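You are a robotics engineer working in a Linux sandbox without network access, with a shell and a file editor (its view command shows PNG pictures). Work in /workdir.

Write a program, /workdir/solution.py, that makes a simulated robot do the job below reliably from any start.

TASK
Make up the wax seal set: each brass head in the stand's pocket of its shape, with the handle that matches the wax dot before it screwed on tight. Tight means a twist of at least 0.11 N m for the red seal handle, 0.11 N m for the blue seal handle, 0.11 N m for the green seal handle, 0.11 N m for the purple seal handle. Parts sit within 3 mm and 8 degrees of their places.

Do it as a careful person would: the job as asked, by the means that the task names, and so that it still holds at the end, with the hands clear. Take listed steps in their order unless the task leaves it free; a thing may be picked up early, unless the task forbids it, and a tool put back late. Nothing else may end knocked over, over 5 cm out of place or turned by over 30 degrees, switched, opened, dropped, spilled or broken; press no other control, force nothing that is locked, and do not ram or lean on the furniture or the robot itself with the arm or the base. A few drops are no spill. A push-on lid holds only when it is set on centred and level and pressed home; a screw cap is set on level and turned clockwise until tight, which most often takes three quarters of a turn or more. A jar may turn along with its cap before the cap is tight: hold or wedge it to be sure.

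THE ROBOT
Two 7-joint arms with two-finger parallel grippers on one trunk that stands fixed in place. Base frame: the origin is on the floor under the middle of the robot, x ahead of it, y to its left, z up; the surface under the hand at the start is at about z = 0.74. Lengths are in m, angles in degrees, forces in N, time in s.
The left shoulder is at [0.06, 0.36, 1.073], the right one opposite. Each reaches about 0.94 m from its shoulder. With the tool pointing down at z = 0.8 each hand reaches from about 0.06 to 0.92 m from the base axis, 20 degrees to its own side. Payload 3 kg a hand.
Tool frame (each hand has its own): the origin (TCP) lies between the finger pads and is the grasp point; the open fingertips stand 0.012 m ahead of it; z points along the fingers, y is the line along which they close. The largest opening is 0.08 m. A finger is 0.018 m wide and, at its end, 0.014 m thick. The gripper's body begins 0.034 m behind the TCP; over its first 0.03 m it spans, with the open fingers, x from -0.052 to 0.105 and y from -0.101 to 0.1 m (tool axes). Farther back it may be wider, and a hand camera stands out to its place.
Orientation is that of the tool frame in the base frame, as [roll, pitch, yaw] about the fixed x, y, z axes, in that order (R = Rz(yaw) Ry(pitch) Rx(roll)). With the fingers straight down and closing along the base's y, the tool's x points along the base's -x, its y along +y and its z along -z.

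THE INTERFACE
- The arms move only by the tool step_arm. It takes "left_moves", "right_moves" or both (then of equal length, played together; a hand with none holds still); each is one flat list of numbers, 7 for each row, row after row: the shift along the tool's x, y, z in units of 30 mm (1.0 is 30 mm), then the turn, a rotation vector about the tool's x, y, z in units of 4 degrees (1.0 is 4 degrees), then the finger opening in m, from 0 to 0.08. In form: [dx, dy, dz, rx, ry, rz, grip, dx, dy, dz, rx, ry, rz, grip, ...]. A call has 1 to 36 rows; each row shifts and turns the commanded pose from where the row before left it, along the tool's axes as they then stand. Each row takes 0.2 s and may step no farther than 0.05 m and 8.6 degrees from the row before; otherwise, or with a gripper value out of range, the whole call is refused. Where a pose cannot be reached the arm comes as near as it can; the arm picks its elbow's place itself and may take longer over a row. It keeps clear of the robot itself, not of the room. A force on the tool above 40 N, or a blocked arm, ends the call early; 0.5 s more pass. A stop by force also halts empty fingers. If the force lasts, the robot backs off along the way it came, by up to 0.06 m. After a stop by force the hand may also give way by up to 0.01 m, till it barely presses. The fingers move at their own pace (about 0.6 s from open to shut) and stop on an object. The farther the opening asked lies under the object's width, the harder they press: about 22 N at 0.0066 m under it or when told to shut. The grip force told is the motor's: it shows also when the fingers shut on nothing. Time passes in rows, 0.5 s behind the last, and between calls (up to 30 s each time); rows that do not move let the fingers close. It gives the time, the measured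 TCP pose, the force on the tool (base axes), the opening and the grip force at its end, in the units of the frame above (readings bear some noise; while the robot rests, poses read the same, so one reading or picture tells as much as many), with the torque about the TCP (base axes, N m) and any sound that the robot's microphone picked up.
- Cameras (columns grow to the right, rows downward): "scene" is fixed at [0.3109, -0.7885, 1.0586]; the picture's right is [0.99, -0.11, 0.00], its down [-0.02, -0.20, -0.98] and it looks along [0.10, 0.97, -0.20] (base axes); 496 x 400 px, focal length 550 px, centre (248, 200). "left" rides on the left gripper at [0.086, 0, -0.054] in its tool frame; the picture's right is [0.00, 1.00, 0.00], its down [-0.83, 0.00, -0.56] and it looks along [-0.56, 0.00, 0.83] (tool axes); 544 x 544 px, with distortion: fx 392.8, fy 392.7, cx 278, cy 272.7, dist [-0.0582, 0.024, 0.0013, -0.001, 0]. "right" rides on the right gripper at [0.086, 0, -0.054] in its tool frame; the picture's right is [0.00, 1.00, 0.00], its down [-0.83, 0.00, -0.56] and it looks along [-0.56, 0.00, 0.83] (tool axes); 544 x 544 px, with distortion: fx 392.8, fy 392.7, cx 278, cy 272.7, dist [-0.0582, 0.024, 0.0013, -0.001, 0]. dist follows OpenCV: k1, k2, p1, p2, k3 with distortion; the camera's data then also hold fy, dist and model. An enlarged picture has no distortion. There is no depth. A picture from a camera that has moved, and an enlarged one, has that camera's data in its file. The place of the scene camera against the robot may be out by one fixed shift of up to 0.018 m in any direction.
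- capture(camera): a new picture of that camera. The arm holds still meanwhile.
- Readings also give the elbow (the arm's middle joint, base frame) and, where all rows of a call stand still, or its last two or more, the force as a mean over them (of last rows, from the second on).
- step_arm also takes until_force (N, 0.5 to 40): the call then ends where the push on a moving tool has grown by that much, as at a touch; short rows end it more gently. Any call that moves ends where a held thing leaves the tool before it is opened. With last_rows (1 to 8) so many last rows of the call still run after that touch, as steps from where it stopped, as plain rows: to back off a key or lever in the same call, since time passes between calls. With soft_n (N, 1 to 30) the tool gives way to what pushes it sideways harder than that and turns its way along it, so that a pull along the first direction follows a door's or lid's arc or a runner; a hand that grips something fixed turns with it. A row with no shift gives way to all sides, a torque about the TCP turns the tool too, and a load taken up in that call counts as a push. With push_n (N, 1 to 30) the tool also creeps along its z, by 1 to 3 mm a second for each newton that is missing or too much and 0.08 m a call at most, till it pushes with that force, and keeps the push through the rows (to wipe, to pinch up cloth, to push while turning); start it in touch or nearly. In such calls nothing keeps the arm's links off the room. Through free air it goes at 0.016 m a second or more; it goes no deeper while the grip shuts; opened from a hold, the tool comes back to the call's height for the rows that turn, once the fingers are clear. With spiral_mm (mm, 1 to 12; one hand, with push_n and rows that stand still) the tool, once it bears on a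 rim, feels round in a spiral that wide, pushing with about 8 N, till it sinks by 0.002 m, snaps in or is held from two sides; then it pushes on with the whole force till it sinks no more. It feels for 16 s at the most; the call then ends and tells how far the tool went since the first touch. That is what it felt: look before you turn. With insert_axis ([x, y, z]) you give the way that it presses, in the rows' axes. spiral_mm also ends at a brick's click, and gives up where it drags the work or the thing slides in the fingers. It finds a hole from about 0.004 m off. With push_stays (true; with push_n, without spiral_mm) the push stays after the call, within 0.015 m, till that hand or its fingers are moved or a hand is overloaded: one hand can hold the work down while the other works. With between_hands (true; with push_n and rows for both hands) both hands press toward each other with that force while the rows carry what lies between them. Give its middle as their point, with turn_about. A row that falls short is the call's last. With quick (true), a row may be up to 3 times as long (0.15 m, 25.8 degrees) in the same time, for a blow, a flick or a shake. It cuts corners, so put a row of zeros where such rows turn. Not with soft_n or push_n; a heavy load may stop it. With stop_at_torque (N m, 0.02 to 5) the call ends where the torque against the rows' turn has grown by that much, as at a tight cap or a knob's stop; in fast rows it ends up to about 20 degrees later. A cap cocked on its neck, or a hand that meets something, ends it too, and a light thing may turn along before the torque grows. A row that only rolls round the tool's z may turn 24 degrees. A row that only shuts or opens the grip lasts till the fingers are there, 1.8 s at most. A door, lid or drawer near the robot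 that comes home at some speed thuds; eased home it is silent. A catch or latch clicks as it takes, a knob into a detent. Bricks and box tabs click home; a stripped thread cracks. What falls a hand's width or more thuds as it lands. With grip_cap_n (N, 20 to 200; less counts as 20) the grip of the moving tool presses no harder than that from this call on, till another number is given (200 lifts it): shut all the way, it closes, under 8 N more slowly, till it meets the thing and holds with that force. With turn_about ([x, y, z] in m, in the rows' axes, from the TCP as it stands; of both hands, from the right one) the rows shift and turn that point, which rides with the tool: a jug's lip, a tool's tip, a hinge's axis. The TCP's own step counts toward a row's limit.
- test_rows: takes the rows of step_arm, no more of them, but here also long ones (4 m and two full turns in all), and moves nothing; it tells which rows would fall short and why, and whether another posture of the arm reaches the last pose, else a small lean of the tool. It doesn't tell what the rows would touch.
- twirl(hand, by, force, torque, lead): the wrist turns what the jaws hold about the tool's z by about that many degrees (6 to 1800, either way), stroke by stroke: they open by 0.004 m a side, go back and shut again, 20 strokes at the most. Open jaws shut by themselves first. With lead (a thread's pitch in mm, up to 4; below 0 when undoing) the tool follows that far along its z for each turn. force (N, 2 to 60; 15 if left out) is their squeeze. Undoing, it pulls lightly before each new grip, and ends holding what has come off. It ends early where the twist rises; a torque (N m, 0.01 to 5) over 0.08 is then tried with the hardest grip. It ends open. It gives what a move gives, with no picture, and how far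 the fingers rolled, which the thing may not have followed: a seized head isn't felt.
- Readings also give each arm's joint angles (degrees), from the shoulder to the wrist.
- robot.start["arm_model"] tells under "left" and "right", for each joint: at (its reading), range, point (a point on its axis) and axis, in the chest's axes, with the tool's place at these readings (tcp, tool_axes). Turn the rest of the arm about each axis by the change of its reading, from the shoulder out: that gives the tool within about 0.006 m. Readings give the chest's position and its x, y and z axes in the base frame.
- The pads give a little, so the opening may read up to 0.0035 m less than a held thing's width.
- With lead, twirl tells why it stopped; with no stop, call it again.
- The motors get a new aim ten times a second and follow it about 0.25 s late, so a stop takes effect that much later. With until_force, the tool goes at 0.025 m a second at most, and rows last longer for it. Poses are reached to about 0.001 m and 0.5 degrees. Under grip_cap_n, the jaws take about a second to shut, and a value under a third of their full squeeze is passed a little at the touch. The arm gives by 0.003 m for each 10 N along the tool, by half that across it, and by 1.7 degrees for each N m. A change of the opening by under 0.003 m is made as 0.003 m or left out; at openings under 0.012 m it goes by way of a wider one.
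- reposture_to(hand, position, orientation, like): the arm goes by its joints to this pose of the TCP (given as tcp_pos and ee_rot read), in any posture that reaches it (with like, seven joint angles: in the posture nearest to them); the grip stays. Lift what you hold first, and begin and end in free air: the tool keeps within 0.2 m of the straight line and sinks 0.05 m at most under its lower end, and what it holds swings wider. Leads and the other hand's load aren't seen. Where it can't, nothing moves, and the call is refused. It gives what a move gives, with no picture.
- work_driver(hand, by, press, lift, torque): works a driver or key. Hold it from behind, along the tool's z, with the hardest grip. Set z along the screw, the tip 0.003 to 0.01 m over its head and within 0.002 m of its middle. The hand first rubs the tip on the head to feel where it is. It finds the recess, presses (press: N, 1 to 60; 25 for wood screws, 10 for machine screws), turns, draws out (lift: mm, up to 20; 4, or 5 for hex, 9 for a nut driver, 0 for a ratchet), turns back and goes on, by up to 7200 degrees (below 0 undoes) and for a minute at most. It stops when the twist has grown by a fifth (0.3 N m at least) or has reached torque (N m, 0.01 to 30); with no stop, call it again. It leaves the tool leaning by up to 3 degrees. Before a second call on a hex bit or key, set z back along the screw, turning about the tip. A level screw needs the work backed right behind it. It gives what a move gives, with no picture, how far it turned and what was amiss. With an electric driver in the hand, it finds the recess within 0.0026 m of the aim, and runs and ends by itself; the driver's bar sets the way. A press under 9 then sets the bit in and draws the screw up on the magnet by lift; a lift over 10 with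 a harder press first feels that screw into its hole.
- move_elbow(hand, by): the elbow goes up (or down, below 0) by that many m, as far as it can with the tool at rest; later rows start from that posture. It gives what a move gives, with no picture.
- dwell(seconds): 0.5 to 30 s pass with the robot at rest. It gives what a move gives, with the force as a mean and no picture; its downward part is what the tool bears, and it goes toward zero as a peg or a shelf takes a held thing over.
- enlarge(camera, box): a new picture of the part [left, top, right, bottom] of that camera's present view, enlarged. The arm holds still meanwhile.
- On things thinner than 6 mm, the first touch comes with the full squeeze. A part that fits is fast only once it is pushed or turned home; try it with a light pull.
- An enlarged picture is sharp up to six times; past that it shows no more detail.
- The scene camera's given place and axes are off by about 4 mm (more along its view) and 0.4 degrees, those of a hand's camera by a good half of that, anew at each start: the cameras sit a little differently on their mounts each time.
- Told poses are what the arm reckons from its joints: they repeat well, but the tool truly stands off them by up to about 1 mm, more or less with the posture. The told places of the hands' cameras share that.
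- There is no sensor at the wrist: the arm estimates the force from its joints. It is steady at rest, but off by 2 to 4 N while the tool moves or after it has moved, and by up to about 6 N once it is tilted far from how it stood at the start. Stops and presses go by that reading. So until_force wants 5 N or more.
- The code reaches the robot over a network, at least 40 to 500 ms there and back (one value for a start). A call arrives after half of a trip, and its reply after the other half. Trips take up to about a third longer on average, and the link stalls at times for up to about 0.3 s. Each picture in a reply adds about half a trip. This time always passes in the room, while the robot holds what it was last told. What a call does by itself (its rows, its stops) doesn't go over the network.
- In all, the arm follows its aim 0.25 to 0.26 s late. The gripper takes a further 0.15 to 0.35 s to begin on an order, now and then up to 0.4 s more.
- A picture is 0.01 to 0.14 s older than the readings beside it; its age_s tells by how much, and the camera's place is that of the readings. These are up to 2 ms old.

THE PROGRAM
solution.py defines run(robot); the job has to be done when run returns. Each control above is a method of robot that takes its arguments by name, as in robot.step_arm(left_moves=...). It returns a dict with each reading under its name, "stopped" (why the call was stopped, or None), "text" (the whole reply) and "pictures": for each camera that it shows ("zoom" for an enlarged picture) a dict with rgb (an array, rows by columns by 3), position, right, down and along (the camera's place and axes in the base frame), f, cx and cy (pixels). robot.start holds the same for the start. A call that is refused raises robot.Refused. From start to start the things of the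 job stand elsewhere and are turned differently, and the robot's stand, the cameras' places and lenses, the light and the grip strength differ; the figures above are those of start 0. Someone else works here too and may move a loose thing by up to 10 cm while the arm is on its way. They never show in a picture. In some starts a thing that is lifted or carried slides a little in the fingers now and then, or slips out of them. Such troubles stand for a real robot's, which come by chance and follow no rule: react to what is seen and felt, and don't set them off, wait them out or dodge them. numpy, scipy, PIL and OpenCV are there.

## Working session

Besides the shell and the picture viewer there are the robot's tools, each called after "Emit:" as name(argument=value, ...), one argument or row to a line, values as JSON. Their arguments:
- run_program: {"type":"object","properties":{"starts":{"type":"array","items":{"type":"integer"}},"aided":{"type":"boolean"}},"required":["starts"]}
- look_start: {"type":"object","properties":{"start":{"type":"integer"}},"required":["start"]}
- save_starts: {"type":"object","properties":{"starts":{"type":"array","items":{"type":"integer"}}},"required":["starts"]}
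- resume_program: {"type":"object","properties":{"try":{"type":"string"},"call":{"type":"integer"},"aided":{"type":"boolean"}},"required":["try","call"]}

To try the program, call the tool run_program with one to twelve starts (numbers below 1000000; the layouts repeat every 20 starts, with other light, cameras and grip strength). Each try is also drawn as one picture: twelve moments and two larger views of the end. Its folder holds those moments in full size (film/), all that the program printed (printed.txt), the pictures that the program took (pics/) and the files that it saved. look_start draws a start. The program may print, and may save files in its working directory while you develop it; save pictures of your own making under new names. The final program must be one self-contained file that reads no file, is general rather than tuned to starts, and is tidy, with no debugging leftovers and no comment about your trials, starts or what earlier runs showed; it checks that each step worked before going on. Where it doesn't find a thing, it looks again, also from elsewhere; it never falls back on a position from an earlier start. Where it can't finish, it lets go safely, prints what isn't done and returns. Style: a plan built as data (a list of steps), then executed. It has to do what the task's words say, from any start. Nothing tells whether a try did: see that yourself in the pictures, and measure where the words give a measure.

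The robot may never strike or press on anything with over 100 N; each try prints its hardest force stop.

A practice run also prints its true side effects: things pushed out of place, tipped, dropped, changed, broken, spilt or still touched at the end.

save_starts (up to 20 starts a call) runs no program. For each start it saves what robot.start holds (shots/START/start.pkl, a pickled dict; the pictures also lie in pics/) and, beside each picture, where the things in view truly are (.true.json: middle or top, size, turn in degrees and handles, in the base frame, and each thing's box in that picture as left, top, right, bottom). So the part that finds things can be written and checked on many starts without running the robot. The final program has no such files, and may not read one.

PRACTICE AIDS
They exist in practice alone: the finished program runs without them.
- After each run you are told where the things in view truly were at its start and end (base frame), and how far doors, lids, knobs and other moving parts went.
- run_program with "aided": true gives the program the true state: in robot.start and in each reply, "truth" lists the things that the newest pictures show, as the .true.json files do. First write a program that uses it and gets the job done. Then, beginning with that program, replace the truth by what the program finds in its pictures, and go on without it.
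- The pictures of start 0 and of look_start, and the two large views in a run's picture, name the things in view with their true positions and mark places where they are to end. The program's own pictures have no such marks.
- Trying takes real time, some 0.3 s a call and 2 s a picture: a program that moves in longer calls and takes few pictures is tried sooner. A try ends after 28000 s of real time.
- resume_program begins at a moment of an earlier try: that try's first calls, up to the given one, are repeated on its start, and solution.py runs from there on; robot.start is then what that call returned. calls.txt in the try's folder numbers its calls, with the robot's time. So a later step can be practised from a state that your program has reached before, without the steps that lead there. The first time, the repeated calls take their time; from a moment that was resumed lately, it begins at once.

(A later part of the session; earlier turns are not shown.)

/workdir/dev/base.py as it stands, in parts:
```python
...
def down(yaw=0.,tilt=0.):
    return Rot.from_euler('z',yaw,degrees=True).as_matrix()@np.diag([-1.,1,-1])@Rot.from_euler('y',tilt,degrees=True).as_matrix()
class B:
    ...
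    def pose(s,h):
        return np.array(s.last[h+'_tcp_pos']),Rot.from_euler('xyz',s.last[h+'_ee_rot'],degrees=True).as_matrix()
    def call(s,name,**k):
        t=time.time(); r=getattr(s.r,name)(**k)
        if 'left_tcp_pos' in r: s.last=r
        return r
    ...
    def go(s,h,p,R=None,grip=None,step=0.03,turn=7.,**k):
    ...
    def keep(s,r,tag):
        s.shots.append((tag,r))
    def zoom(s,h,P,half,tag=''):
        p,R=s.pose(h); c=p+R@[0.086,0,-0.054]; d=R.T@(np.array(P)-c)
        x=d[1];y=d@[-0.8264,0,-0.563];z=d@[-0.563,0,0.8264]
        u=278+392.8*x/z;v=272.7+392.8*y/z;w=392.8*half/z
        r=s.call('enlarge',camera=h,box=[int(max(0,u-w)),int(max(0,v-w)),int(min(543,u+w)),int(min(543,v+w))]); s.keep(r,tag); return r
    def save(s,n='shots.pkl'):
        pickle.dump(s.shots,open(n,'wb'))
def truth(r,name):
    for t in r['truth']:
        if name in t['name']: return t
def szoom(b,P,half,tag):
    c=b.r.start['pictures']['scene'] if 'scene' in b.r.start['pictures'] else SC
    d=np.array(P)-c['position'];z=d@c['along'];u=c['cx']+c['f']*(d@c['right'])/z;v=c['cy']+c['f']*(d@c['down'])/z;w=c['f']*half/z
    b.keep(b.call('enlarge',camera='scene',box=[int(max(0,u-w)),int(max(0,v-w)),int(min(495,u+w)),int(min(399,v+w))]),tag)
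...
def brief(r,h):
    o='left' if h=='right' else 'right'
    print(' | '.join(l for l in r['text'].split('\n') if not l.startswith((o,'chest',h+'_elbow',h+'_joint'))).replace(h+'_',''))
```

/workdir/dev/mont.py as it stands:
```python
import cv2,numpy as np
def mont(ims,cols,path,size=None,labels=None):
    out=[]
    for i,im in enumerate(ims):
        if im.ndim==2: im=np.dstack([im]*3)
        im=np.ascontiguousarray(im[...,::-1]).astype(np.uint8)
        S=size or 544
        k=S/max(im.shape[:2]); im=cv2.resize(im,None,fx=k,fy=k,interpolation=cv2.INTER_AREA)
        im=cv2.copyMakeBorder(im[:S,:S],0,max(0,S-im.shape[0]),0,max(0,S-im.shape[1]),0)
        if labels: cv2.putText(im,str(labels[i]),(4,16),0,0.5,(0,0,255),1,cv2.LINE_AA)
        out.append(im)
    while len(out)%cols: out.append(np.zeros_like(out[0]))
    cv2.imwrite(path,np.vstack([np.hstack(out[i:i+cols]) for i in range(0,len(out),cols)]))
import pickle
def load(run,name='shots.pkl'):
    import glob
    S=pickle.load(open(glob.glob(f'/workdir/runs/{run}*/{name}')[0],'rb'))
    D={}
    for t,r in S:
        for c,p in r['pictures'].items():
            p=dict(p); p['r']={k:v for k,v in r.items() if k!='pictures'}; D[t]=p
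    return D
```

Emit:
resume_program(
  try="004_start12",
  call=39,
  aided=true,
)

```text
start 12: the program ran to its end; ended at 60 s after 19 calls; force stops 1, the hardest at 40 N; side effects: ws square handle is still touched; picture: runs/005_start12/film.png
truly, at the start (base frame, m): wax seal stand middle [0.48, 0.048, 0.762], turned -86.0 degrees; square seal head middle [0.576, 0.143, 0.764], turned 127.0 degrees; heart seal head middle [0.429, 0.202, 0.764], turned -174.0 degrees; hexagon seal head middle [0.587, 0.085, 0.764], turned -175.0 degrees; oval seal head middle [0.533, 0.385, 0.764], turned 8.0 degrees; red seal handle middle [0.547, -0.15, 0.8], turned -176.0 degrees; blue seal handle middle [0.487, -0.219, 0.8], turned -176.0 degrees; green seal handle middle [0.551, -0.214, 0.8], turned -176.0 degrees; purple seal handle middle [0.483, -0.155, 0.8], turned -176.0 degrees; handle peg holder middle [0.517, -0.185, 0.76], turned -86.0 degrees; rubber stamp middle [0.71, -0.129, 0.753], turned -80.0 degrees; envelope middle [0.739, -0.277, 0.741], turned -85.0 degrees; card scrap middle [0.673, 0.31, 0.741], turned -167.0 degrees; rubber stamp middle [0.765, -0.055, 0.753], turned -86.0 degrees; beige project mat middle [0.5, 0.05, 0.744], turned -86.0 degrees; card blank middle [0.693, 0.471, 0.741], turned -88.0 degrees
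truly, at the end (base frame, m): wax seal stand middle [0.48, 0.048, 0.762], turned -86.0 degrees; square seal head middle [0.486, 0.132, 0.783], turned 95.0 degrees; heart seal head middle [0.429, 0.202, 0.764], turned -174.0 degrees; hexagon seal head middle [0.587, 0.085, 0.764], turned -175.0 degrees; oval seal head middle [0.533, 0.385, 0.764], turned 8.0 degrees; red seal handle middle [0.547, -0.15, 0.809], turned -173.0 degrees; blue seal handle middle [0.487, -0.219, 0.8], turned -176.0 degrees; green seal handle middle [0.551, -0.214, 0.8], turned -176.0 degrees; purple seal handle middle [0.483, -0.155, 0.8], turned -176.0 degrees; handle peg holder middle [0.517, -0.185, 0.76], turned -86.0 degrees; rubber stamp middle [0.71, -0.129, 0.753], turned -80.0 degrees; beige project mat middle [0.5, 0.05, 0.744], turned -86.0 degrees; envelope middle [0.739, -0.277, 0.741], turned -85.0 degrees; rubber stamp middle [0.765, -0.055, 0.753], turned -86.0 degrees; card blank middle [0.725, 0.113, 0.741], turned -83.0 degrees; card scrap middle [0.673, 0.31, 0.741], turned -167.0 degrees
right go [ 0.547 -0.15   0.891] err [-0.3  0.1 -0.3] [-0.1002  0.0998  0.2001] F [1.1, -0.6, 1.6] M [0.14, 0.0, 0.04] op 0.0451 0.1 None t 46.1
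right go [ 0.547 -0.15   0.823] err [-0.2  0.3  0.6] [-0.1002  0.0998  0.2001] F [0.0, -0.7, 3.4] M [0.1, 0.08, -0.04] op 0.0451 0.1 None t 47.5
right go [ 0.547 -0.15   0.823] err [-0.2  0.1 -0.3] [-0.0997  0.1003 -0.2999] F [0.4, -0.9, 3.0] M [0.11, 0.09, -0.01] op 0.0275 26.8 None t 49.3
time_s: 50.2 | tcp_pos: [0.5468, -0.1499, 0.8227] | ee_rot: [179.9, -0.1, -179.7] | contact_force: [0.4, -0.9, 2.9] | mean force: [0.36, -0.84, 2.93] | moment: [0.1, 0.08, 0.0] | opening: 0.0275 | grip_force: 26.7 | right joints allow a turn about the tool's z of: [140.0, -270.0] | stops so far: 1, the hardest at 40 N
right go [ 0.547 -0.15   0.825] err [-0.5  0.4 -0.4] [-0.0997  0.1003 -0.2999] F [0.3, -0.5, 2.3] M [0.05, 0.06, -0.03] op 0.0275 27.0 None t 51.5
[0.547, -0.15, 0.802] -176.0
right go [ 0.547 -0.15   0.827] err [-0.6  0.2 -0.5] [-0.0997  0.1003 -0.2999] F [-0.3, -0.6, 1.4] M [0.14, -0.03, 0.08] op 0.0275 27.1 None t 52.8
[0.547, -0.15, 0.804] -176.0
right go [ 0.547 -0.15   0.829] err [-0.3  0.5 -0.3] [-0.0997  0.1003 -0.2999] F [0.3, 0.2, 0.4] M [-0.07, 0.09, 0.01] op 0.0275 27.0 None t 54.0
[0.547, -0.15, 0.806] -176.0
right go [ 0.547 -0.15   0.832] err [-0.4  0.1 -0.6] [-0.0997  0.1003 -0.2999] F [0.8, -0.1, 1.0] M [0.05, 0.16, -0.02] op 0.0275 27.6 None t 55.3
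[0.547, -0.15, 0.809] -176.0
right go [ 0.547 -0.15   0.835] err [-0.3  0.4 -0.5] [-0.0997  0.1003 -0.2999] F [1.1, 0.1, 0.6] M [0.07, 0.1, 0.02] op 0.0269 26.5 None t 56.6
[0.547, -0.15, 0.801] -173.0
right go [ 0.547 -0.15   0.839] err [-0.6  0.3 -0.3] [-0.0995  0.2003 -0.2998] F [1.7, -0.1, -0.5] M [0.13, 0.24, 0.02] op 0.0262 26.9 None t 57.8
[0.547, -0.15, 0.805] -173.0
right go [ 0.547 -0.15   0.843] err [-0.4  0.2 -0.2] [-0.0997  0.1003 -0.2999] F [0.8, -0.2, -0.4] M [-0.05, 0.09, 0.06] op 0.0262 27.4 None t 59.1
[0.547, -0.15, 0.809] -173.0
```

```bash
cd /workdir; tail -2 runs/005_start12/calls.txt; cat >> dev/base.py <<'E'
import pickle as _p
SC=_p.load(open('/workdir/shots/12/start.pkl','rb'))['pictures']['scene']
E
cat > dev/e5.py <<'E'
def tr(b,n):
    t=truth(b.last,n);return t and (t['centre'],t['yaw'],t['tilt'])
def run(robot):
    b=B(robot);h='right';P=np.array([0.547,-0.150,0.761]);R=down(0)
    b.go(h,P+[0,0,0.063],R,grip=0.045);b.go(h,P+[0,0,0.063],R,grip=0);r=b.call('step_arm',right_moves=[0]*6+[0.])
    b.go(h,P+[0,0,0.17],R);p=b.pose(h)[0];b.zoom(h,p-[0,0,0.035],0.045,'hheld');print(tr(b,'red'))
    K=np.array([0.4862,0.1315,0.768])
    b.go(h,K+[0,0,0.14],R);b.go(h,K+[0,0,0.03+0.063+0.004],R);b.zoom(h,K+[0,0,0.035],0.03,'hhover');szoom(b,K+[0,0,0.04],0.04,'hhovers');print(tr(b,'red'),tr(b,'square'))
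    b.save()
E
cat dev/base.py dev/e5.py > solution.py
```

```text
57 59.1 s step_arm
58 59.3 s enlarge
```

Emit:
resume_program(
  try="005_start12",
  call=58,
  aided=true,
)

```text
start 12: the program ran to its end; ended at 70 s after 9 calls; force stops 0; side effects: ws square handle is still touched; picture: runs/006_start12/film.png
truly, at the start (base frame, m): wax seal stand middle [0.48, 0.048, 0.762], turned -86.0 degrees; square seal head middle [0.576, 0.143, 0.764], turned 127.0 degrees; heart seal head middle [0.429, 0.202, 0.764], turned -174.0 degrees; hexagon seal head middle [0.587, 0.085, 0.764], turned -175.0 degrees; oval seal head middle [0.533, 0.385, 0.764], turned 8.0 degrees; red seal handle middle [0.547, -0.15, 0.8], turned -176.0 degrees; blue seal handle middle [0.487, -0.219, 0.8], turned -176.0 degrees; green seal handle middle [0.551, -0.214, 0.8], turned -176.0 degrees; purple seal handle middle [0.483, -0.155, 0.8], turned -176.0 degrees; handle peg holder middle [0.517, -0.185, 0.76], turned -86.0 degrees; rubber stamp middle [0.71, -0.129, 0.753], turned -80.0 degrees; envelope middle [0.739, -0.277, 0.741], turned -85.0 degrees; card scrap middle [0.673, 0.31, 0.741], turned -167.0 degrees; rubber stamp middle [0.765, -0.055, 0.753], turned -86.0 degrees; beige project mat middle [0.5, 0.05, 0.744], turned -86.0 degrees; card blank middle [0.693, 0.471, 0.741], turned -88.0 degrees
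truly, at the end (base frame, m): wax seal stand middle [0.48, 0.048, 0.762], turned -86.0 degrees; square seal head middle [0.486, 0.132, 0.783], turned 95.0 degrees; heart seal head middle [0.429, 0.202, 0.764], turned -174.0 degrees; hexagon seal head middle [0.587, 0.085, 0.764], turned -175.0 degrees; oval seal head middle [0.533, 0.385, 0.764], turned 8.0 degrees; red seal handle middle [0.488, 0.133, 0.842], turned -176.0 degrees; blue seal handle middle [0.487, -0.219, 0.8], turned -176.0 degrees; purple seal handle middle [0.483, -0.155, 0.8], turned -176.0 degrees; beige project mat middle [0.5, 0.05, 0.744], turned -86.0 degrees; card blank middle [0.725, 0.113, 0.741], turned -83.0 degrees; card scrap middle [0.673, 0.31, 0.741], turned -167.0 degrees; handle peg holder middle [0.517, -0.185, 0.76], turned -86.0 degrees; card blank middle [0.693, 0.471, 0.741], turned -88.0 degrees; rubber stamp middle [0.765, -0.055, 0.753], turned -86.0 degrees; rubber stamp middle [0.71, -0.129, 0.753], turned -80.0 degrees; ink cube middle [0.782, 0.337, 0.755], turned -97.0 degrees
right go [ 0.547 -0.15   0.824] err [-0.1  0.1 -0.4] [-0.0995 -0.2003  0.2998] F [0.2, 0.7, 2.0] M [0.05, 0.07, 0.04] op 0.0445 0.0 None t 60.9
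right go [ 0.547 -0.15   0.824] err [-0.2  0.1 -0.5] [-0.0997 -0.1003  0.2999] F [0.2, 0.5, 1.9] M [0.06, 0.09, 0.04] op 0.0275 26.9 None t 62.7
right go [ 0.547 -0.15   0.931] err [-0.6 -0.2 -0.1] [-0.0998 -0.1002  0.1999] F [0.6, 1.3, 0.6] M [-0.21, 0.06, -0.05] op 0.0275 26.9 None t 65.1
([0.546, -0.151, 0.908], -176.0, 0)
right go [0.4862 0.1315 0.908 ] err [ 1.3  2.  -1. ] [-0.1    -0.0002  0.2   ] F [1.9, -0.5, 2.5] M [0.13, 0.15, -0.07] op 0.0275 26.6 None t 68.3
right go [0.4862 0.1315 0.865 ] err [ 1.5  1.2 -0.5] [-0.1    -0.0002  0.2   ] F [-0.4, -0.6, 3.0] M [0.07, 0.05, -0.06] op 0.0275 26.8 None t 69.5
([0.488, 0.133, 0.842], -176.0, 0) ([0.486, 0.132, 0.783], 95.0, 0)
```

```bash
cd /workdir; cat > dev/e6.py <<'E'
def tr(b,n):
    t=truth(b.last,n);return t and (t['centre'],t['yaw'],t['tilt'])
def run(robot):
    b=B(robot);h='right';R=down(0)
    K=np.array([0.4862,0.1315,0.768])
    def look(tag):
        szoom(b,K+[0,0,0.03],0.03,tag);b.zoom(h,K+[0,0,0.03],0.03,tag+'h');print('   ',tag,tr(b,'red'),tr(b,'square'),tr(b,'stand'))
    b.go(h,K+[0,0,0.03+0.063+0.002],R);look('hov')
    r=b.go(h,K+[0,0,0.02+0.063-0.003],R,step=0.002,until_force=6);look('touch')
    for i in range(3):
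        r=b.call('twirl',hand=h,by=360,force=15,lead=1.25,torque=0.13);brief(r,h);look('tw%d'%i)
    b.save()
E
cat dev/base.py dev/e6.py > solution.py
```

```text
(no output)
```

Emit:
resume_program(
  try="006_start12",
  call=67,
  aided=true,
)

```text
start 12: the program ran to its end; ended at 163 s after 15 calls; force stops 0; side effects: none; picture: runs/007_start12/film.png
truly, at the start (base frame, m): wax seal stand middle [0.48, 0.048, 0.762], turned -86.0 degrees; square seal head middle [0.576, 0.143, 0.764], turned 127.0 degrees; heart seal head middle [0.429, 0.202, 0.764], turned -174.0 degrees; hexagon seal head middle [0.587, 0.085, 0.764], turned -175.0 degrees; oval seal head middle [0.533, 0.385, 0.764], turned 8.0 degrees; red seal handle middle [0.547, -0.15, 0.8], turned -176.0 degrees; blue seal handle middle [0.487, -0.219, 0.8], turned -176.0 degrees; green seal handle middle [0.551, -0.214, 0.8], turned -176.0 degrees; purple seal handle middle [0.483, -0.155, 0.8], turned -176.0 degrees; handle peg holder middle [0.517, -0.185, 0.76], turned -86.0 degrees; rubber stamp middle [0.71, -0.129, 0.753], turned -80.0 degrees; envelope middle [0.739, -0.277, 0.741], turned -85.0 degrees; card scrap middle [0.673, 0.31, 0.741], turned -167.0 degrees; rubber stamp middle [0.765, -0.055, 0.753], turned -86.0 degrees; beige project mat middle [0.5, 0.05, 0.744], turned -86.0 degrees; card blank middle [0.693, 0.471, 0.741], turned -88.0 degrees
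truly, at the end (base frame, m): wax seal stand middle [0.48, 0.048, 0.762], turned -86.0 degrees; square seal head middle [0.485, 0.131, 0.783], turned 92.0 degrees; heart seal head middle [0.429, 0.202, 0.764], turned -174.0 degrees; hexagon seal head middle [0.587, 0.085, 0.764], turned -175.0 degrees; oval seal head middle [0.533, 0.385, 0.764], turned 8.0 degrees; red seal handle middle [0.485, 0.131, 0.832], turned -174.0 degrees; blue seal handle middle [0.487, -0.219, 0.8], turned -176.0 degrees; purple seal handle middle [0.483, -0.155, 0.8], turned -176.0 degrees; beige project mat middle [0.5, 0.05, 0.744], turned -86.0 degrees; card blank middle [0.725, 0.113, 0.741], turned -83.0 degrees; card scrap middle [0.673, 0.31, 0.741], turned -167.0 degrees; handle peg holder middle [0.517, -0.185, 0.76], turned -86.0 degrees; card blank middle [0.693, 0.471, 0.741], turned -88.0 degrees; rubber stamp middle [0.765, -0.055, 0.753], turned -86.0 degrees; rubber stamp middle [0.71, -0.129, 0.753], turned -80.0 degrees; ink cube middle [0.782, 0.337, 0.755], turned -97.0 degrees
right go [0.4862 0.1315 0.863 ] err [-0.4  0.3 -0.6] [ 0.4002 -0.0993  0.2003] F [0.7, -1.2, 2.9] M [0.14, 0.14, -0.02] op 0.0275 0.5 None t 71.7
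    hov ([0.486, 0.132, 0.836], -176.0, 0) ([0.486, 0.132, 0.783], 95.0, 0) ([0.48, 0.048, 0.762], -86.0, 0)
right go [0.4862 0.1315 0.848 ] err [-0.1  0.  -0.5] [ 0.4002 -0.0993  0.2003] F [-0.1, -0.1, 3.0] M [0.07, -0.02, 0.04] op 0.0275 0.1 None t 74.7
    touch ([0.486, 0.132, 0.836], -176.0, 0) ([0.486, 0.132, 0.783], 95.0, 0) ([0.48, 0.048, 0.762], -86.0, 0)
time_s: 103.5 | tcp_pos: [0.4841, 0.1309, 0.8469] | ee_rot: [-179.2, 0.1, 179.8] | contact_force: [0.0, 1.1, 1.3] | mean force: [0.07, 1.05, 1.38] | moment: [0.02, -0.02, 0.01] | opening: 0.0422 | grip_force: 0.0 | stops so far: 1, the hardest at 40 N | fingers rolled: 360.0 | strokes: 3
    tw0 ([0.485, 0.131, 0.835], -176.0, 0) ([0.485, 0.131, 0.783], 91.0, 0) ([0.48, 0.048, 0.762], -86.0, 0)
time_s: 133.7 | tcp_pos: [0.4841, 0.1319, 0.8459] | ee_rot: [-179.4, 0.1, 179.2] | contact_force: [1.1, -1.3, 1.2] | mean force: [1.09, -1.08, 1.18] | moment: [0.08, 0.14, 0.0] | opening: 0.0422 | grip_force: 0.1 | stops so far: 1, the hardest at 40 N | fingers rolled: 360.0 | strokes: 3
    tw1 ([0.485, 0.131, 0.834], -175.0, 0) ([0.485, 0.131, 0.783], 92.0, 0) ([0.48, 0.048, 0.762], -86.0, 0)
time_s: 162.6 | tcp_pos: [0.4844, 0.1311, 0.8451] | ee_rot: [-179.2, -0.4, 179.0] | contact_force: [0.3, 1.1, 1.6] | mean force: [0.18, 1.11, 1.7] | moment: [-0.15, -0.05, -0.03] | opening: 0.0422 | grip_force: 0.0 | stops so far: 1, the hardest at 40 N | fingers rolled: 360.0 | strokes: 3
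    tw2 ([0.485, 0.131, 0.832], -174.0, 0) ([0.485, 0.131, 0.783], 92.0, 0) ([0.48, 0.048, 0.762], -86.0, 0)
```

```bash
cd /workdir; cat > dev/e6.py <<'E'
def tr(b,n):
    t=truth(b.last,n);return t and (t['centre'],t['yaw'],t['tilt'])
def run(robot):
    b=B(robot);h='right';R=down(0)
    K=np.array([0.4862,0.1315,0.768])
    def look(tag):
        szoom(b,K+[0,0,0.03],0.03,tag);b.zoom(h,K+[0,0,0.03],0.03,tag+'h');print('   ',tag,tr(b,'red'),tr(b,'square'),tr(b,'stand'))
    for i in range(3):
        t=time.time();r=b.call('twirl',hand=h,by=1440 if i==0 else 120,force=15,lead=1.25,torque=0.13);brief(r,h);print(time.time()-t);look('tw%d'%i)
    b.save()
E
cat dev/base.py dev/e6.py > solution.py
```

```text
(no output)
```

Emit:
resume_program(
  try="007_start12",
  call=82,
  aided=true,
)

```text
start 12: the program ran to its end; ended at 266 s after 9 calls; force stops 0; side effects: none; picture: runs/008_start12/film.png
truly, at the start (base frame, m): wax seal stand middle [0.48, 0.048, 0.762], turned -86.0 degrees; square seal head middle [0.576, 0.143, 0.764], turned 127.0 degrees; heart seal head middle [0.429, 0.202, 0.764], turned -174.0 degrees; hexagon seal head middle [0.587, 0.085, 0.764], turned -175.0 degrees; oval seal head middle [0.533, 0.385, 0.764], turned 8.0 degrees; red seal handle middle [0.547, -0.15, 0.8], turned -176.0 degrees; blue seal handle middle [0.487, -0.219, 0.8], turned -176.0 degrees; green seal handle middle [0.551, -0.214, 0.8], turned -176.0 degrees; purple seal handle middle [0.483, -0.155, 0.8], turned -176.0 degrees; handle peg holder middle [0.517, -0.185, 0.76], turned -86.0 degrees; rubber stamp middle [0.71, -0.129, 0.753], turned -80.0 degrees; envelope middle [0.739, -0.277, 0.741], turned -85.0 degrees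; card scrap middle [0.673, 0.31, 0.741], turned -167.0 degrees; rubber stamp middle [0.765, -0.055, 0.753], turned -86.0 degrees; beige project mat middle [0.5, 0.05, 0.744], turned -86.0 degrees; card blank middle [0.693, 0.471, 0.741], turned -88.0 degrees
truly, at the end (base frame, m): wax seal stand middle [0.48, 0.048, 0.762], turned -86.0 degrees; square seal head middle [0.486, 0.131, 0.783], turned 94.0 degrees; heart seal head middle [0.429, 0.202, 0.764], turned -174.0 degrees; hexagon seal head middle [0.587, 0.085, 0.764], turned -175.0 degrees; oval seal head middle [0.533, 0.385, 0.764], turned 8.0 degrees; red seal handle middle [0.486, 0.131, 0.829], turned -176.0 degrees; blue seal handle middle [0.487, -0.219, 0.8], turned -176.0 degrees; purple seal handle middle [0.483, -0.155, 0.8], turned -176.0 degrees; beige project mat middle [0.5, 0.05, 0.744], turned -86.0 degrees; card blank middle [0.725, 0.113, 0.741], turned -83.0 degrees; card scrap middle [0.673, 0.31, 0.741], turned -167.0 degrees; handle peg holder middle [0.517, -0.185, 0.76], turned -86.0 degrees; rubber stamp middle [0.765, -0.055, 0.753], turned -86.0 degrees; card blank middle [0.693, 0.471, 0.741], turned -88.0 degrees; rubber stamp middle [0.71, -0.129, 0.753], turned -80.0 degrees; ink cube middle [0.782, 0.337, 0.755], turned -97.0 degrees
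time_s: 227.2 | tcp_pos: [0.4849, 0.1326, 0.8423] | ee_rot: [-179.4, 0.6, 98.2] | contact_force: [0.5, -1.0, 1.0] | mean force: [1.0, -1.29, 0.96] | moment: [0.09, -0.07, -0.01] | opening: 0.0419 | grip_force: 0.1 | stops so far: 1, the hardest at 40 N | fingers rolled: 980.0 | strokes: 6
57.74413728713989
    tw0 ([0.485, 0.132, 0.829], -73.0, 0) ([0.485, 0.132, 0.783], 94.0, 0) ([0.48, 0.048, 0.762], -86.0, 0)
time_s: 251.5 | tcp_pos: [0.4859, 0.1321, 0.8418] | ee_rot: [-179.7, -0.8, 176.3] | contact_force: [0.2, -0.3, 1.2] | mean force: [0.32, -0.4, 1.26] | moment: [-0.07, 0.09, 0.1] | opening: 0.0419 | grip_force: 0.0 | stops so far: 1, the hardest at 40 N | fingers rolled: 83.0 | strokes: 3 | stopped: the twist at the wrist rose to the torque asked for
21.874390840530396
    tw1 ([0.486, 0.131, 0.829], -175.0, 0) ([0.486, 0.131, 0.783], 93.0, 0) ([0.48, 0.048, 0.762], -86.0, 0)
time_s: 265.1 | tcp_pos: [0.4863, 0.1318, 0.8418] | ee_rot: [-179.8, -0.8, 164.5] | contact_force: [0.1, -0.7, 1.9] | mean force: [0.19, -0.69, 1.77] | moment: [0.02, -0.03, -0.05] | opening: 0.0419 | grip_force: 0.1 | stops so far: 1, the hardest at 40 N | fingers rolled: 9.0 | strokes: 2 | stopped: the twist at the wrist rose to the torque asked for
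11.147178173065186
    tw2 ([0.486, 0.131, 0.829], -176.0, 0) ([0.486, 0.131, 0.783], 94.0, 0) ([0.48, 0.048, 0.762], -86.0, 0)
```

```bash
cd /workdir; python3 -c "
import sys; sys.path.insert(0,'dev')
from mont import *
D=load('007');E=load('008');F=load('006')
mont([F['hheld']['rgb'],F['hhover']['rgb'],F['hhovers']['rgb'],D['hov']['rgb'],D['tw2']['rgb'],D['tw2h']['rgb'],E['tw2']['rgb'],E['tw2h']['rgb']],4,'v/a.png',380)
"
```

```text
(no output)
```

View /workdir/v/a.png

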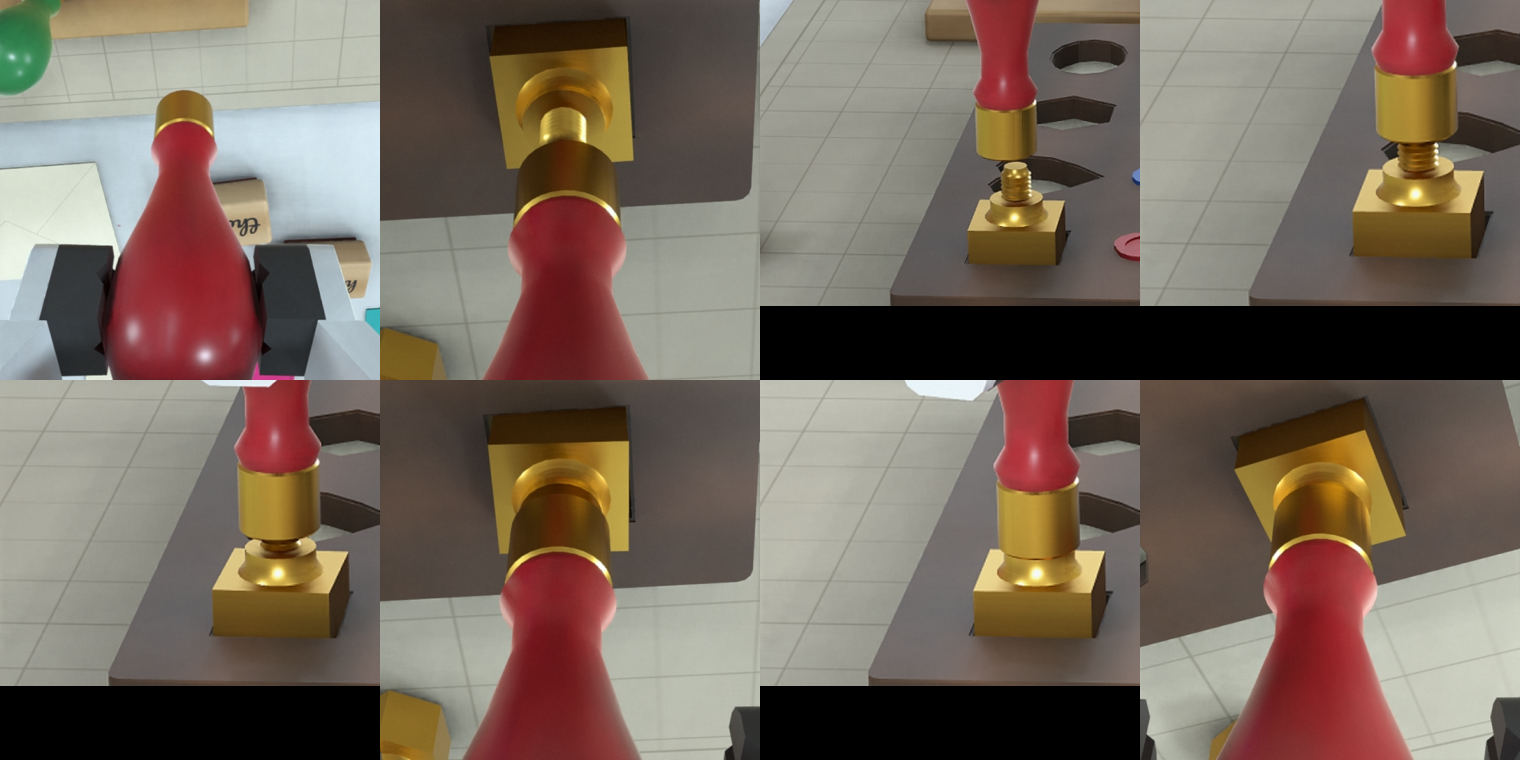

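```bash
cd /workdir
cat > dev/e7.py <<'E'
def tr(b,n):
    t=truth(b.last,n);return t and (t['centre'],t['yaw'],t['tilt'])
def run(robot):
    b=B(robot);h='right';R=down(0)
    K=np.array([0.4862,0.1315,0.768])
    def look(tag):
        b.zoom(h,K+[0,0,0.03],0.06,tag+'h');print('   ',tag,tr(b,'red'),tr(b,'square'),tr(b,'stand'))
    def turn(a,n=1,g=0,**k):
        r=b.call('step_arm',right_moves=[0,0,0,0,0,a/4,g]*n,**k);print(a*n,r['right_ee_rot'],r['right_moment'],r['right_contact_force'],r['stopped'],[l for l in r['text'].split('\n') if 'sound' in l or 'hear' in l])
    turn(0);turn(0)
    for i in range(16):
        turn(1.5)
        if i%3==2:look('a%d'%i)
    for i in range(16):
        turn(-1.5)
        if i%3==2:look('b%d'%i)
    print(b.last.keys())
    b.save()
E
cat dev/base.py dev/e7.py > solution.py
```

```text
(no output)
```

Emit:
resume_program(
  try="008_start12",
  call=91,
  aided=true,
)

```text
start 12: the program ran to its end; ended at 302 s after 44 calls; force stops 0; side effects: ws square handle is still touched; picture: runs/009_start12/film.png
truly, at the start (base frame, m): wax seal stand middle [0.48, 0.048, 0.762], turned -86.0 degrees; square seal head middle [0.576, 0.143, 0.764], turned 127.0 degrees; heart seal head middle [0.429, 0.202, 0.764], turned -174.0 degrees; hexagon seal head middle [0.587, 0.085, 0.764], turned -175.0 degrees; oval seal head middle [0.533, 0.385, 0.764], turned 8.0 degrees; red seal handle middle [0.547, -0.15, 0.8], turned -176.0 degrees; blue seal handle middle [0.487, -0.219, 0.8], turned -176.0 degrees; green seal handle middle [0.551, -0.214, 0.8], turned -176.0 degrees; purple seal handle middle [0.483, -0.155, 0.8], turned -176.0 degrees; handle peg holder middle [0.517, -0.185, 0.76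], turned -86.0 degrees; rubber stamp middle [0.71, -0.129, 0.753], turned -80.0 degrees; envelope middle [0.739, -0.277, 0.741], turned -85.0 degrees; card scrap middle [0.673, 0.31, 0.741], turned -167.0 degrees; rubber stamp middle [0.765, -0.055, 0.753], turned -86.0 degrees; beige project mat middle [0.5, 0.05, 0.744], turned -86.0 degrees; card blank middle [0.693, 0.471, 0.741], turned -88.0 degrees
truly, at the end (base frame, m): wax seal stand middle [0.48, 0.048, 0.762], turned -86.0 degrees; square seal head middle [0.486, 0.132, 0.783], turned 97.0 degrees; heart seal head middle [0.429, 0.202, 0.764], turned -174.0 degrees; hexagon seal head middle [0.587, 0.085, 0.764], turned -175.0 degrees; oval seal head middle [0.533, 0.385, 0.764], turned 8.0 degrees; red seal handle middle [0.486, 0.132, 0.829], turned -156.0 degrees; blue seal handle middle [0.487, -0.219, 0.8], turned -176.0 degrees; purple seal handle middle [0.483, -0.155, 0.8], turned -176.0 degrees; beige project mat middle [0.5, 0.05, 0.744], turned -86.0 degrees; card blank middle [0.725, 0.113, 0.741], turned -83.0 degrees; card scrap middle [0.673, 0.31, 0.741], turned -167.0 degrees; handle peg holder middle [0.517, -0.185, 0.76], turned -86.0 degrees; rubber stamp middle [0.765, -0.055, 0.753], turned -86.0 degrees; card blank middle [0.693, 0.471, 0.741], turned -88.0 degrees; rubber stamp middle [0.71, -0.129, 0.753], turned -80.0 degrees; ink cube middle [0.782, 0.337, 0.755], turned -97.0 degrees
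 0.42] [0.1, -1.6, 1.4] None []
1.5 [-179.4, -0.7, 144.1] [-0.11, 0.01, 0.49] [-0.6, -3.6, 1.6] None []
1.5 [-179.4, -0.6, 142.4] [0.17, -0.08, 0.38] [1.3, -3.5, 2.4] None []
    a14 ([0.486, 0.132, 0.829], -180.0, 1) ([0.486, 0.132, 0.783], 91.0, 1) ([0.48, 0.048, 0.762], -86.0, 0)
1.5 [-179.4, -0.6, 141.0] [0.06, -0.05, 0.34] [-0.2, -2.3, 1.4] None []
-1.5 [-179.4, -0.6, 141.9] [0.11, 0.08, -0.04] [0.8, -1.5, 1.8] None []
-1.5 [-179.4, -0.6, 143.4] [0.03, 0.02, 0.05] [0.9, -0.7, 1.2] None []
-1.5 [-179.5, -0.7, 144.9] [0.0, 0.08, 0.02] [1.5, -0.4, 1.1] None []
    b2 ([0.485, 0.133, 0.829], -176.0, 1) ([0.486, 0.132, 0.783], 95.0, 1) ([0.48, 0.048, 0.762], -86.0, 0)
-1.5 [-179.4, -0.7, 146.4] [-0.15, 0.11, 0.05] [1.2, -0.4, 1.0] None []
-1.5 [-179.4, -0.7, 147.5] [-0.08, 0.01, -0.04] [-0.1, -0.1, 1.2] None []
-1.5 [-179.5, -0.8, 149.1] [-0.01, 0.01, -0.19] [-0.6, -0.7, 1.1] None []
    b5 ([0.486, 0.132, 0.829], -171.0, 1) ([0.486, 0.132, 0.783], 97.0, 1) ([0.48, 0.048, 0.762], -86.0, 0)
-1.5 [-179.5, -0.8, 150.4] [0.07, 0.04, -0.12] [-0.4, 0.3, 1.1] None []
-1.5 [-179.6, -0.9, 152.1] [0.11, -0.01, -0.23] [1.5, -0.4, 1.8] None []
-1.5 [-179.6, -0.9, 153.4] [-0.01, 0.06, -0.16] [1.2, -0.1, 2.2] None []
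    b8 ([0.486, 0.132, 0.829], -167.0, 1) ([0.486, 0.132, 0.783], 97.0, 1) ([0.48, 0.048, 0.762], -86.0, 0)
-1.5 [-179.6, -0.9, 155.2] [-0.18, -0.08, -0.14] [0.5, 1.0, 1.8] None []
-1.5 [-179.7, -0.9, 156.5] [-0.1, 0.17, -0.11] [0.8, 1.4, 2.4] None []
-1.5 [-179.6, -1.0, 158.1] [-0.21, 0.02, -0.05] [0.1, -0.4, 3.0] None []
    b11 ([0.486, 0.132, 0.829], -162.0, 1) ([0.486, 0.132, 0.783], 97.0, 1) ([0.48, 0.048, 0.762], -86.0, 0)
-1.5 [-179.5, -0.9, 159.4] [-0.26, -0.06, -0.08] [-0.2, 2.1, 2.2] None []
-1.5 [-179.6, -1.0, 160.9] [-0.2, -0.05, -0.07] [0.5, 1.2, 2.5] None []
-1.5 [-179.6, -1.0, 162.7] [-0.12, 0.05, -0.12] [0.8, 1.0, 3.4] None []
    b14 ([0.486, 0.132, 0.829], -158.0, 1) ([0.486, 0.132, 0.783], 97.0, 0) ([0.48, 0.048, 0.762], -86.0, 0)
-1.5 [-179.7, -1.0, 164.3] [-0.16, 0.2, -0.09] [1.3, 0.9, 3.5] None []
dict_keys(['stopped', 'text', 'time_s', 'left_tcp_pos', 'left_ee_rot', 'left_contact_force', 'left_moment', 'left_opening', 'left_grip_force', 'left_joint angles', 'left_elbow', 'right_tcp_pos', 'right_ee_rot', 'right_contact_force', 'right_moment', 'right_opening', 'right_grip_force', 'right_joint angles', 'right_elbow', "right joints allow a turn about the tool's z of", 'chest position', 'chest axes', 'stops so far', 'truth', 'pictures'])
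```

```bash
cd /workdir; head -22 runs/009_start12/printed.txt | cut -c1-140
```

```text
0 [-179.8, -0.8, 164.5] [0.01, 0.0, -0.04] [0.1, -0.7, 1.8] None []
0 [-179.8, -0.8, 164.5] [0.03, -0.01, -0.05] [0.1, -0.8, 1.9] None []
1.5 [-179.8, -0.9, 163.1] [0.13, 0.0, 0.01] [1.3, -1.3, 2.6] None []
1.5 [-179.7, -0.9, 161.4] [0.04, 0.14, 0.11] [1.6, -0.8, 1.9] None []
1.5 [-179.8, -0.9, 161.0] [0.13, 0.03, 0.62] [1.3, -0.8, 2.1] None []
    a2 ([0.486, 0.132, 0.829], -180.0, 0) ([0.485, 0.131, 0.783], 91.0, 0) ([0.48, 0.048, 0.762], -86.0, 0)
1.5 [-179.7, -0.8, 159.4] [-0.07, 0.03, 0.61] [1.1, -2.7, 1.8] None []
1.5 [-179.5, -0.8, 157.9] [-0.1, 0.14, 0.64] [1.6, -3.6, 2.5] None []
1.5 [-179.5, -0.8, 156.3] [-0.02, 0.1, 0.59] [1.0, -0.6, 1.1] None []
    a5 ([0.485, 0.132, 0.829], -180.0, 1) ([0.486, 0.131, 0.783], 91.0, 1) ([0.48, 0.048, 0.762], -86.0, 0)
1.5 [-179.6, -0.8, 154.7] [-0.13, -0.03, 0.6] [1.5, 0.1, 3.2] None []
1.5 [-179.5, -0.8, 153.0] [-0.19, 0.06, 0.5] [1.6, -1.6, 2.6] None []
1.5 [-179.5, -0.7, 151.8] [-0.15, 0.11, 0.51] [2.3, -0.8, 2.3] None []
    a8 ([0.485, 0.132, 0.829], -180.0, 1) ([0.486, 0.132, 0.783], 91.0, 1) ([0.48, 0.048, 0.762], -86.0, 0)
1.5 [-179.4, -0.7, 150.1] [-0.18, -0.01, 0.47] [0.9, -0.1, 1.5] None []
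1.5 [-179.5, -0.7, 148.9] [-0.31, -0.13, 0.49] [-0.4, -0.8, 0.7] None []
1.5 [-179.4, -0.7, 147.0] [0.11, -0.04, 0.55] [0.1, -1.5, 1.3] None []
    a11 ([0.486, 0.132, 0.829], -180.0, 1) ([0.486, 0.132, 0.783], 91.0, 1) ([0.48, 0.048, 0.762], -86.0, 0)
1.5 [-179.5, -0.8, 145.5] [0.12, -0.04, 0.42] [0.1, -1.6, 1.4] None []
1.5 [-179.4, -0.7, 144.1] [-0.11, 0.01, 0.49] [-0.6, -3.6, 1.6] None []
1.5 [-179.4, -0.6, 142.4] [0.17, -0.08, 0.38] [1.3, -3.5, 2.4] None []
    a14 ([0.486, 0.132, 0.829], -180.0, 1) ([0.486, 0.132, 0.783], 91.0, 1) ([0.48, 0.048, 0.762], -86.0, 0)
```

```bash
cd /workdir
cat > dev/e8.py <<'E'
def tr(b,n):
    t=truth(b.last,n);return t and (t['centre'],t['yaw'],t['tilt'])
def run(robot):
    b=B(robot);h='right';R=down(0);b.grip[h]=0
    K=np.array([0.4862,0.1315,0.768])
    def look(tag):
        b.zoom(h,K+[0,0,0.04],0.04,tag+'h');print('   ',tag,tr(b,'red'),tr(b,'square'),tr(b,'stand'))
    for rows in ([0,0,-1,0,0,0,0.],[0,0,-3,0,0,0,0, -15,0,0,0,0,0,0, 0,0,0,0,0,10,0],[0,0,-3,0,0,0,0]+[0,0,0,0,0,15,0]*4,[0,0,-3,0,0,0,0,0,0,0,0,15,0,0]):
        t=time.time();r=robot.test_rows(right_moves=rows);print({k:v for k,v in r.items()},time.time()-t)
    r=b.call('enlarge',camera='right',box=[0,0,544,544]);print(r['text'],{k:v for k,v in r['pictures']['zoom'].items() if k!='rgb'});b.keep(r,'full')
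    b.go(h,K+[0,0,0.03+0.063+0.002],R);look('hov')
    r=b.go(h,K+[0,0,0.02+0.063],R,step=0.001,until_force=5);look('touch');brief(r,h)
    b.go(h,b.pose(h)[0],R,grip=0.04);look('open')
    def call(rows,**k):
        t=time.time();r=b.call('step_arm',right_moves=rows,**k);print(r['right_tcp_pos'],r['right_ee_rot'],r['right_joint angles'][6],r['right_moment'],r['right_contact_force'],r['right_opening'],r['stopped'],r['time_s'],round(time.time()-t,1));return r
    call([0,0,0,0,0,-5.75,0.04]*9)
    for i in range(9):
        call([0,0,0,0,0,0,0.0])
        r=call([0,0,1.25*23/360/30,0,0,5.75,0.0]*12,stop_at_torque=0.2)
        if r['stopped']:break
        call([0,0,0,0,0,0,0.04]+[0,0,0,0,0,-5.75,0.04]*12);look('s%d'%i)
    brief(r,h);look('end')
    b.save()
E
cat dev/base.py dev/e8.py > solution.py
```

```text
(no output)
```

Emit:
resume_program(
  try="006_start12",
  call=67,
  aided=true,
)

```text
start 12: the program ran to its end; ended at 146 s after 43 calls; force stops 0; side effects: ws square handle is still touched; picture: runs/010_start12/film.png
truly, at the start (base frame, m): wax seal stand middle [0.48, 0.048, 0.762], turned -86.0 degrees; square seal head middle [0.576, 0.143, 0.764], turned 127.0 degrees; heart seal head middle [0.429, 0.202, 0.764], turned -174.0 degrees; hexagon seal head middle [0.587, 0.085, 0.764], turned -175.0 degrees; oval seal head middle [0.533, 0.385, 0.764], turned 8.0 degrees; red seal handle middle [0.547, -0.15, 0.8], turned -176.0 degrees; blue seal handle middle [0.487, -0.219, 0.8], turned -176.0 degrees; green seal handle middle [0.551, -0.214, 0.8], turned -176.0 degrees; purple seal handle middle [0.483, -0.155, 0.8], turned -176.0 degrees; handle peg holder middle [0.517, -0.185, 0.76], turned -86.0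 degrees; rubber stamp middle [0.71, -0.129, 0.753], turned -80.0 degrees; envelope middle [0.739, -0.277, 0.741], turned -85.0 degrees; card scrap middle [0.673, 0.31, 0.741], turned -167.0 degrees; rubber stamp middle [0.765, -0.055, 0.753], turned -86.0 degrees; beige project mat middle [0.5, 0.05, 0.744], turned -86.0 degrees; card blank middle [0.693, 0.471, 0.741], turned -88.0 degrees
truly, at the end (base frame, m): wax seal stand middle [0.481, 0.048, 0.762], turned -86.0 degrees; square seal head middle [0.486, 0.132, 0.783], turned 97.0 degrees; heart seal head middle [0.429, 0.202, 0.764], turned -174.0 degrees; hexagon seal head middle [0.587, 0.085, 0.764], turned -175.0 degrees; oval seal head middle [0.533, 0.385, 0.764], turned 8.0 degrees; red seal handle middle [0.485, 0.132, 0.829], turned -159.0 degrees; blue seal handle middle [0.487, -0.219, 0.8], turned -176.0 degrees; purple seal handle middle [0.483, -0.155, 0.8], turned -176.0 degrees; beige project mat middle [0.5, 0.05, 0.744], turned -86.0 degrees; card blank middle [0.725, 0.113, 0.741], turned -83.0 degrees; card scrap middle [0.673, 0.31, 0.741], turned -167.0 degrees; handle peg holder middle [0.517, -0.185, 0.76], turned -86.0 degrees; card blank middle [0.693, 0.471, 0.741], turned -88.0 degrees; rubber stamp middle [0.765, -0.055, 0.753], turned -86.0 degrees; rubber stamp middle [0.71, -0.129, 0.753], turned -80.0 degrees; ink cube middle [0.782, 0.337, 0.755], turned -97.0 degrees
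0, 1.4] 0.0269 None 107.8 1.1
[0.486, 0.1317, 0.8541] [-179.5, -0.1, 111.0] 115.0 [-0.19, 0.14, -0.06] [-1.6, 1.1, 0.7] 0.0269 None 110.9 4.0
[0.4859, 0.132, 0.8543] [179.9, -0.1, 27.7] -135.4 [0.03, -0.09, 0.03] [-0.1, 0.2, 1.6] 0.04 None 114.6 2.6
    s3 ([0.486, 0.131, 0.832], 160.0, 0) ([0.486, 0.131, 0.783], 91.0, 0) ([0.48, 0.048, 0.762], -86.0, 0)
[0.4857, 0.1315, 0.8541] [179.9, -0.1, 27.2] -135.0 [-0.02, -0.01, 0.08] [0.6, 0.2, 1.4] 0.0269 None 116.3 1.3
[0.4855, 0.1321, 0.8524] [-180.0, 0.4, 110.9] 115.3 [-0.04, 0.28, 0.1] [0.5, 1.0, 2.0] 0.0269 None 119.4 4.2
[0.4852, 0.1321, 0.8529] [179.9, -0.1, 27.5] -135.3 [-0.15, 0.05, 0.03] [0.9, 1.3, 0.7] 0.0397 None 123.1 2.7
    s4 ([0.486, 0.131, 0.831], -115.0, 0) ([0.486, 0.131, 0.783], 92.0, 0) ([0.481, 0.048, 0.762], -86.0, 0)
[0.4856, 0.1318, 0.8527] [-180.0, 0.0, 27.0] -134.9 [-0.1, 0.04, 0.14] [0.8, 0.9, 0.8] 0.0272 None 124.9 1.2
[0.4858, 0.1311, 0.8519] [-179.9, -0.3, 111.0] 114.4 [0.1, 0.03, 0.07] [0.3, 0.1, 1.9] 0.0272 None 128.0 4.1
[0.4865, 0.1308, 0.8515] [179.8, -0.2, 27.4] -135.3 [-0.06, 0.07, -0.02] [0.8, 0.0, 1.2] 0.0403 None 131.9 2.7
    s5 ([0.486, 0.131, 0.83], -31.0, 0) ([0.486, 0.131, 0.783], 93.0, 0) ([0.481, 0.048, 0.762], -86.0, 0)
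[0.4863, 0.1312, 0.8517] [179.9, -0.2, 27.2] -135.0 [0.03, 0.06, 0.04] [0.3, 0.3, 1.8] 0.0275 None 133.5 1.2
[0.4863, 0.1314, 0.8506] [-179.9, 0.0, 111.2] 114.3 [-0.04, 0.1, 0.12] [0.1, 1.4, 2.0] 0.0275 None 136.6 4.0
[0.4859, 0.132, 0.8512] [179.9, -0.1, 27.4] -135.2 [-0.11, 0.01, -0.02] [0.1, 0.5, 1.7] 0.0406 None 140.4 2.6
    s6 ([0.486, 0.131, 0.829], 53.0, 0) ([0.486, 0.131, 0.783], 93.0, 0) ([0.481, 0.048, 0.762], -86.0, 0)
[0.4862, 0.1315, 0.8512] [179.9, -0.1, 27.0] -135.0 [0.01, 0.06, 0.01] [0.2, 0.6, 2.1] 0.0275 None 142.0 1.2
[0.4866, 0.1316, 0.8501] [179.9, 0.3, 157.0] 73.2 [0.13, 0.07, 0.12] [3.7, -3.0, 2.6] 0.0266 stopped in row 12 (right hand): the torque grew by the amount asked; the commanded pose is now the measured one 145.4 4.2
time_s: 145.4 | tcp_pos: [0.4866, 0.1316, 0.8501] | ee_rot: [179.9, 0.3, 157.0] | contact_force: [3.7, -3.0, 2.6] | moment: [0.13, 0.07, 0.12] | opening: 0.0266 | grip_force: 27.1 | right joints allow a turn about the tool's z of: [80.0, -310.0] | stops so far: 1, the hardest at 40 N | stopped in row 12 (right hand): the torque grew by the amount asked; the commanded pose is now the measured one
    end ([0.485, 0.132, 0.829], -158.0, 1) ([0.486, 0.132, 0.783], 97.0, 1) ([0.481, 0.048, 0.762], -86.0, 0)
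```

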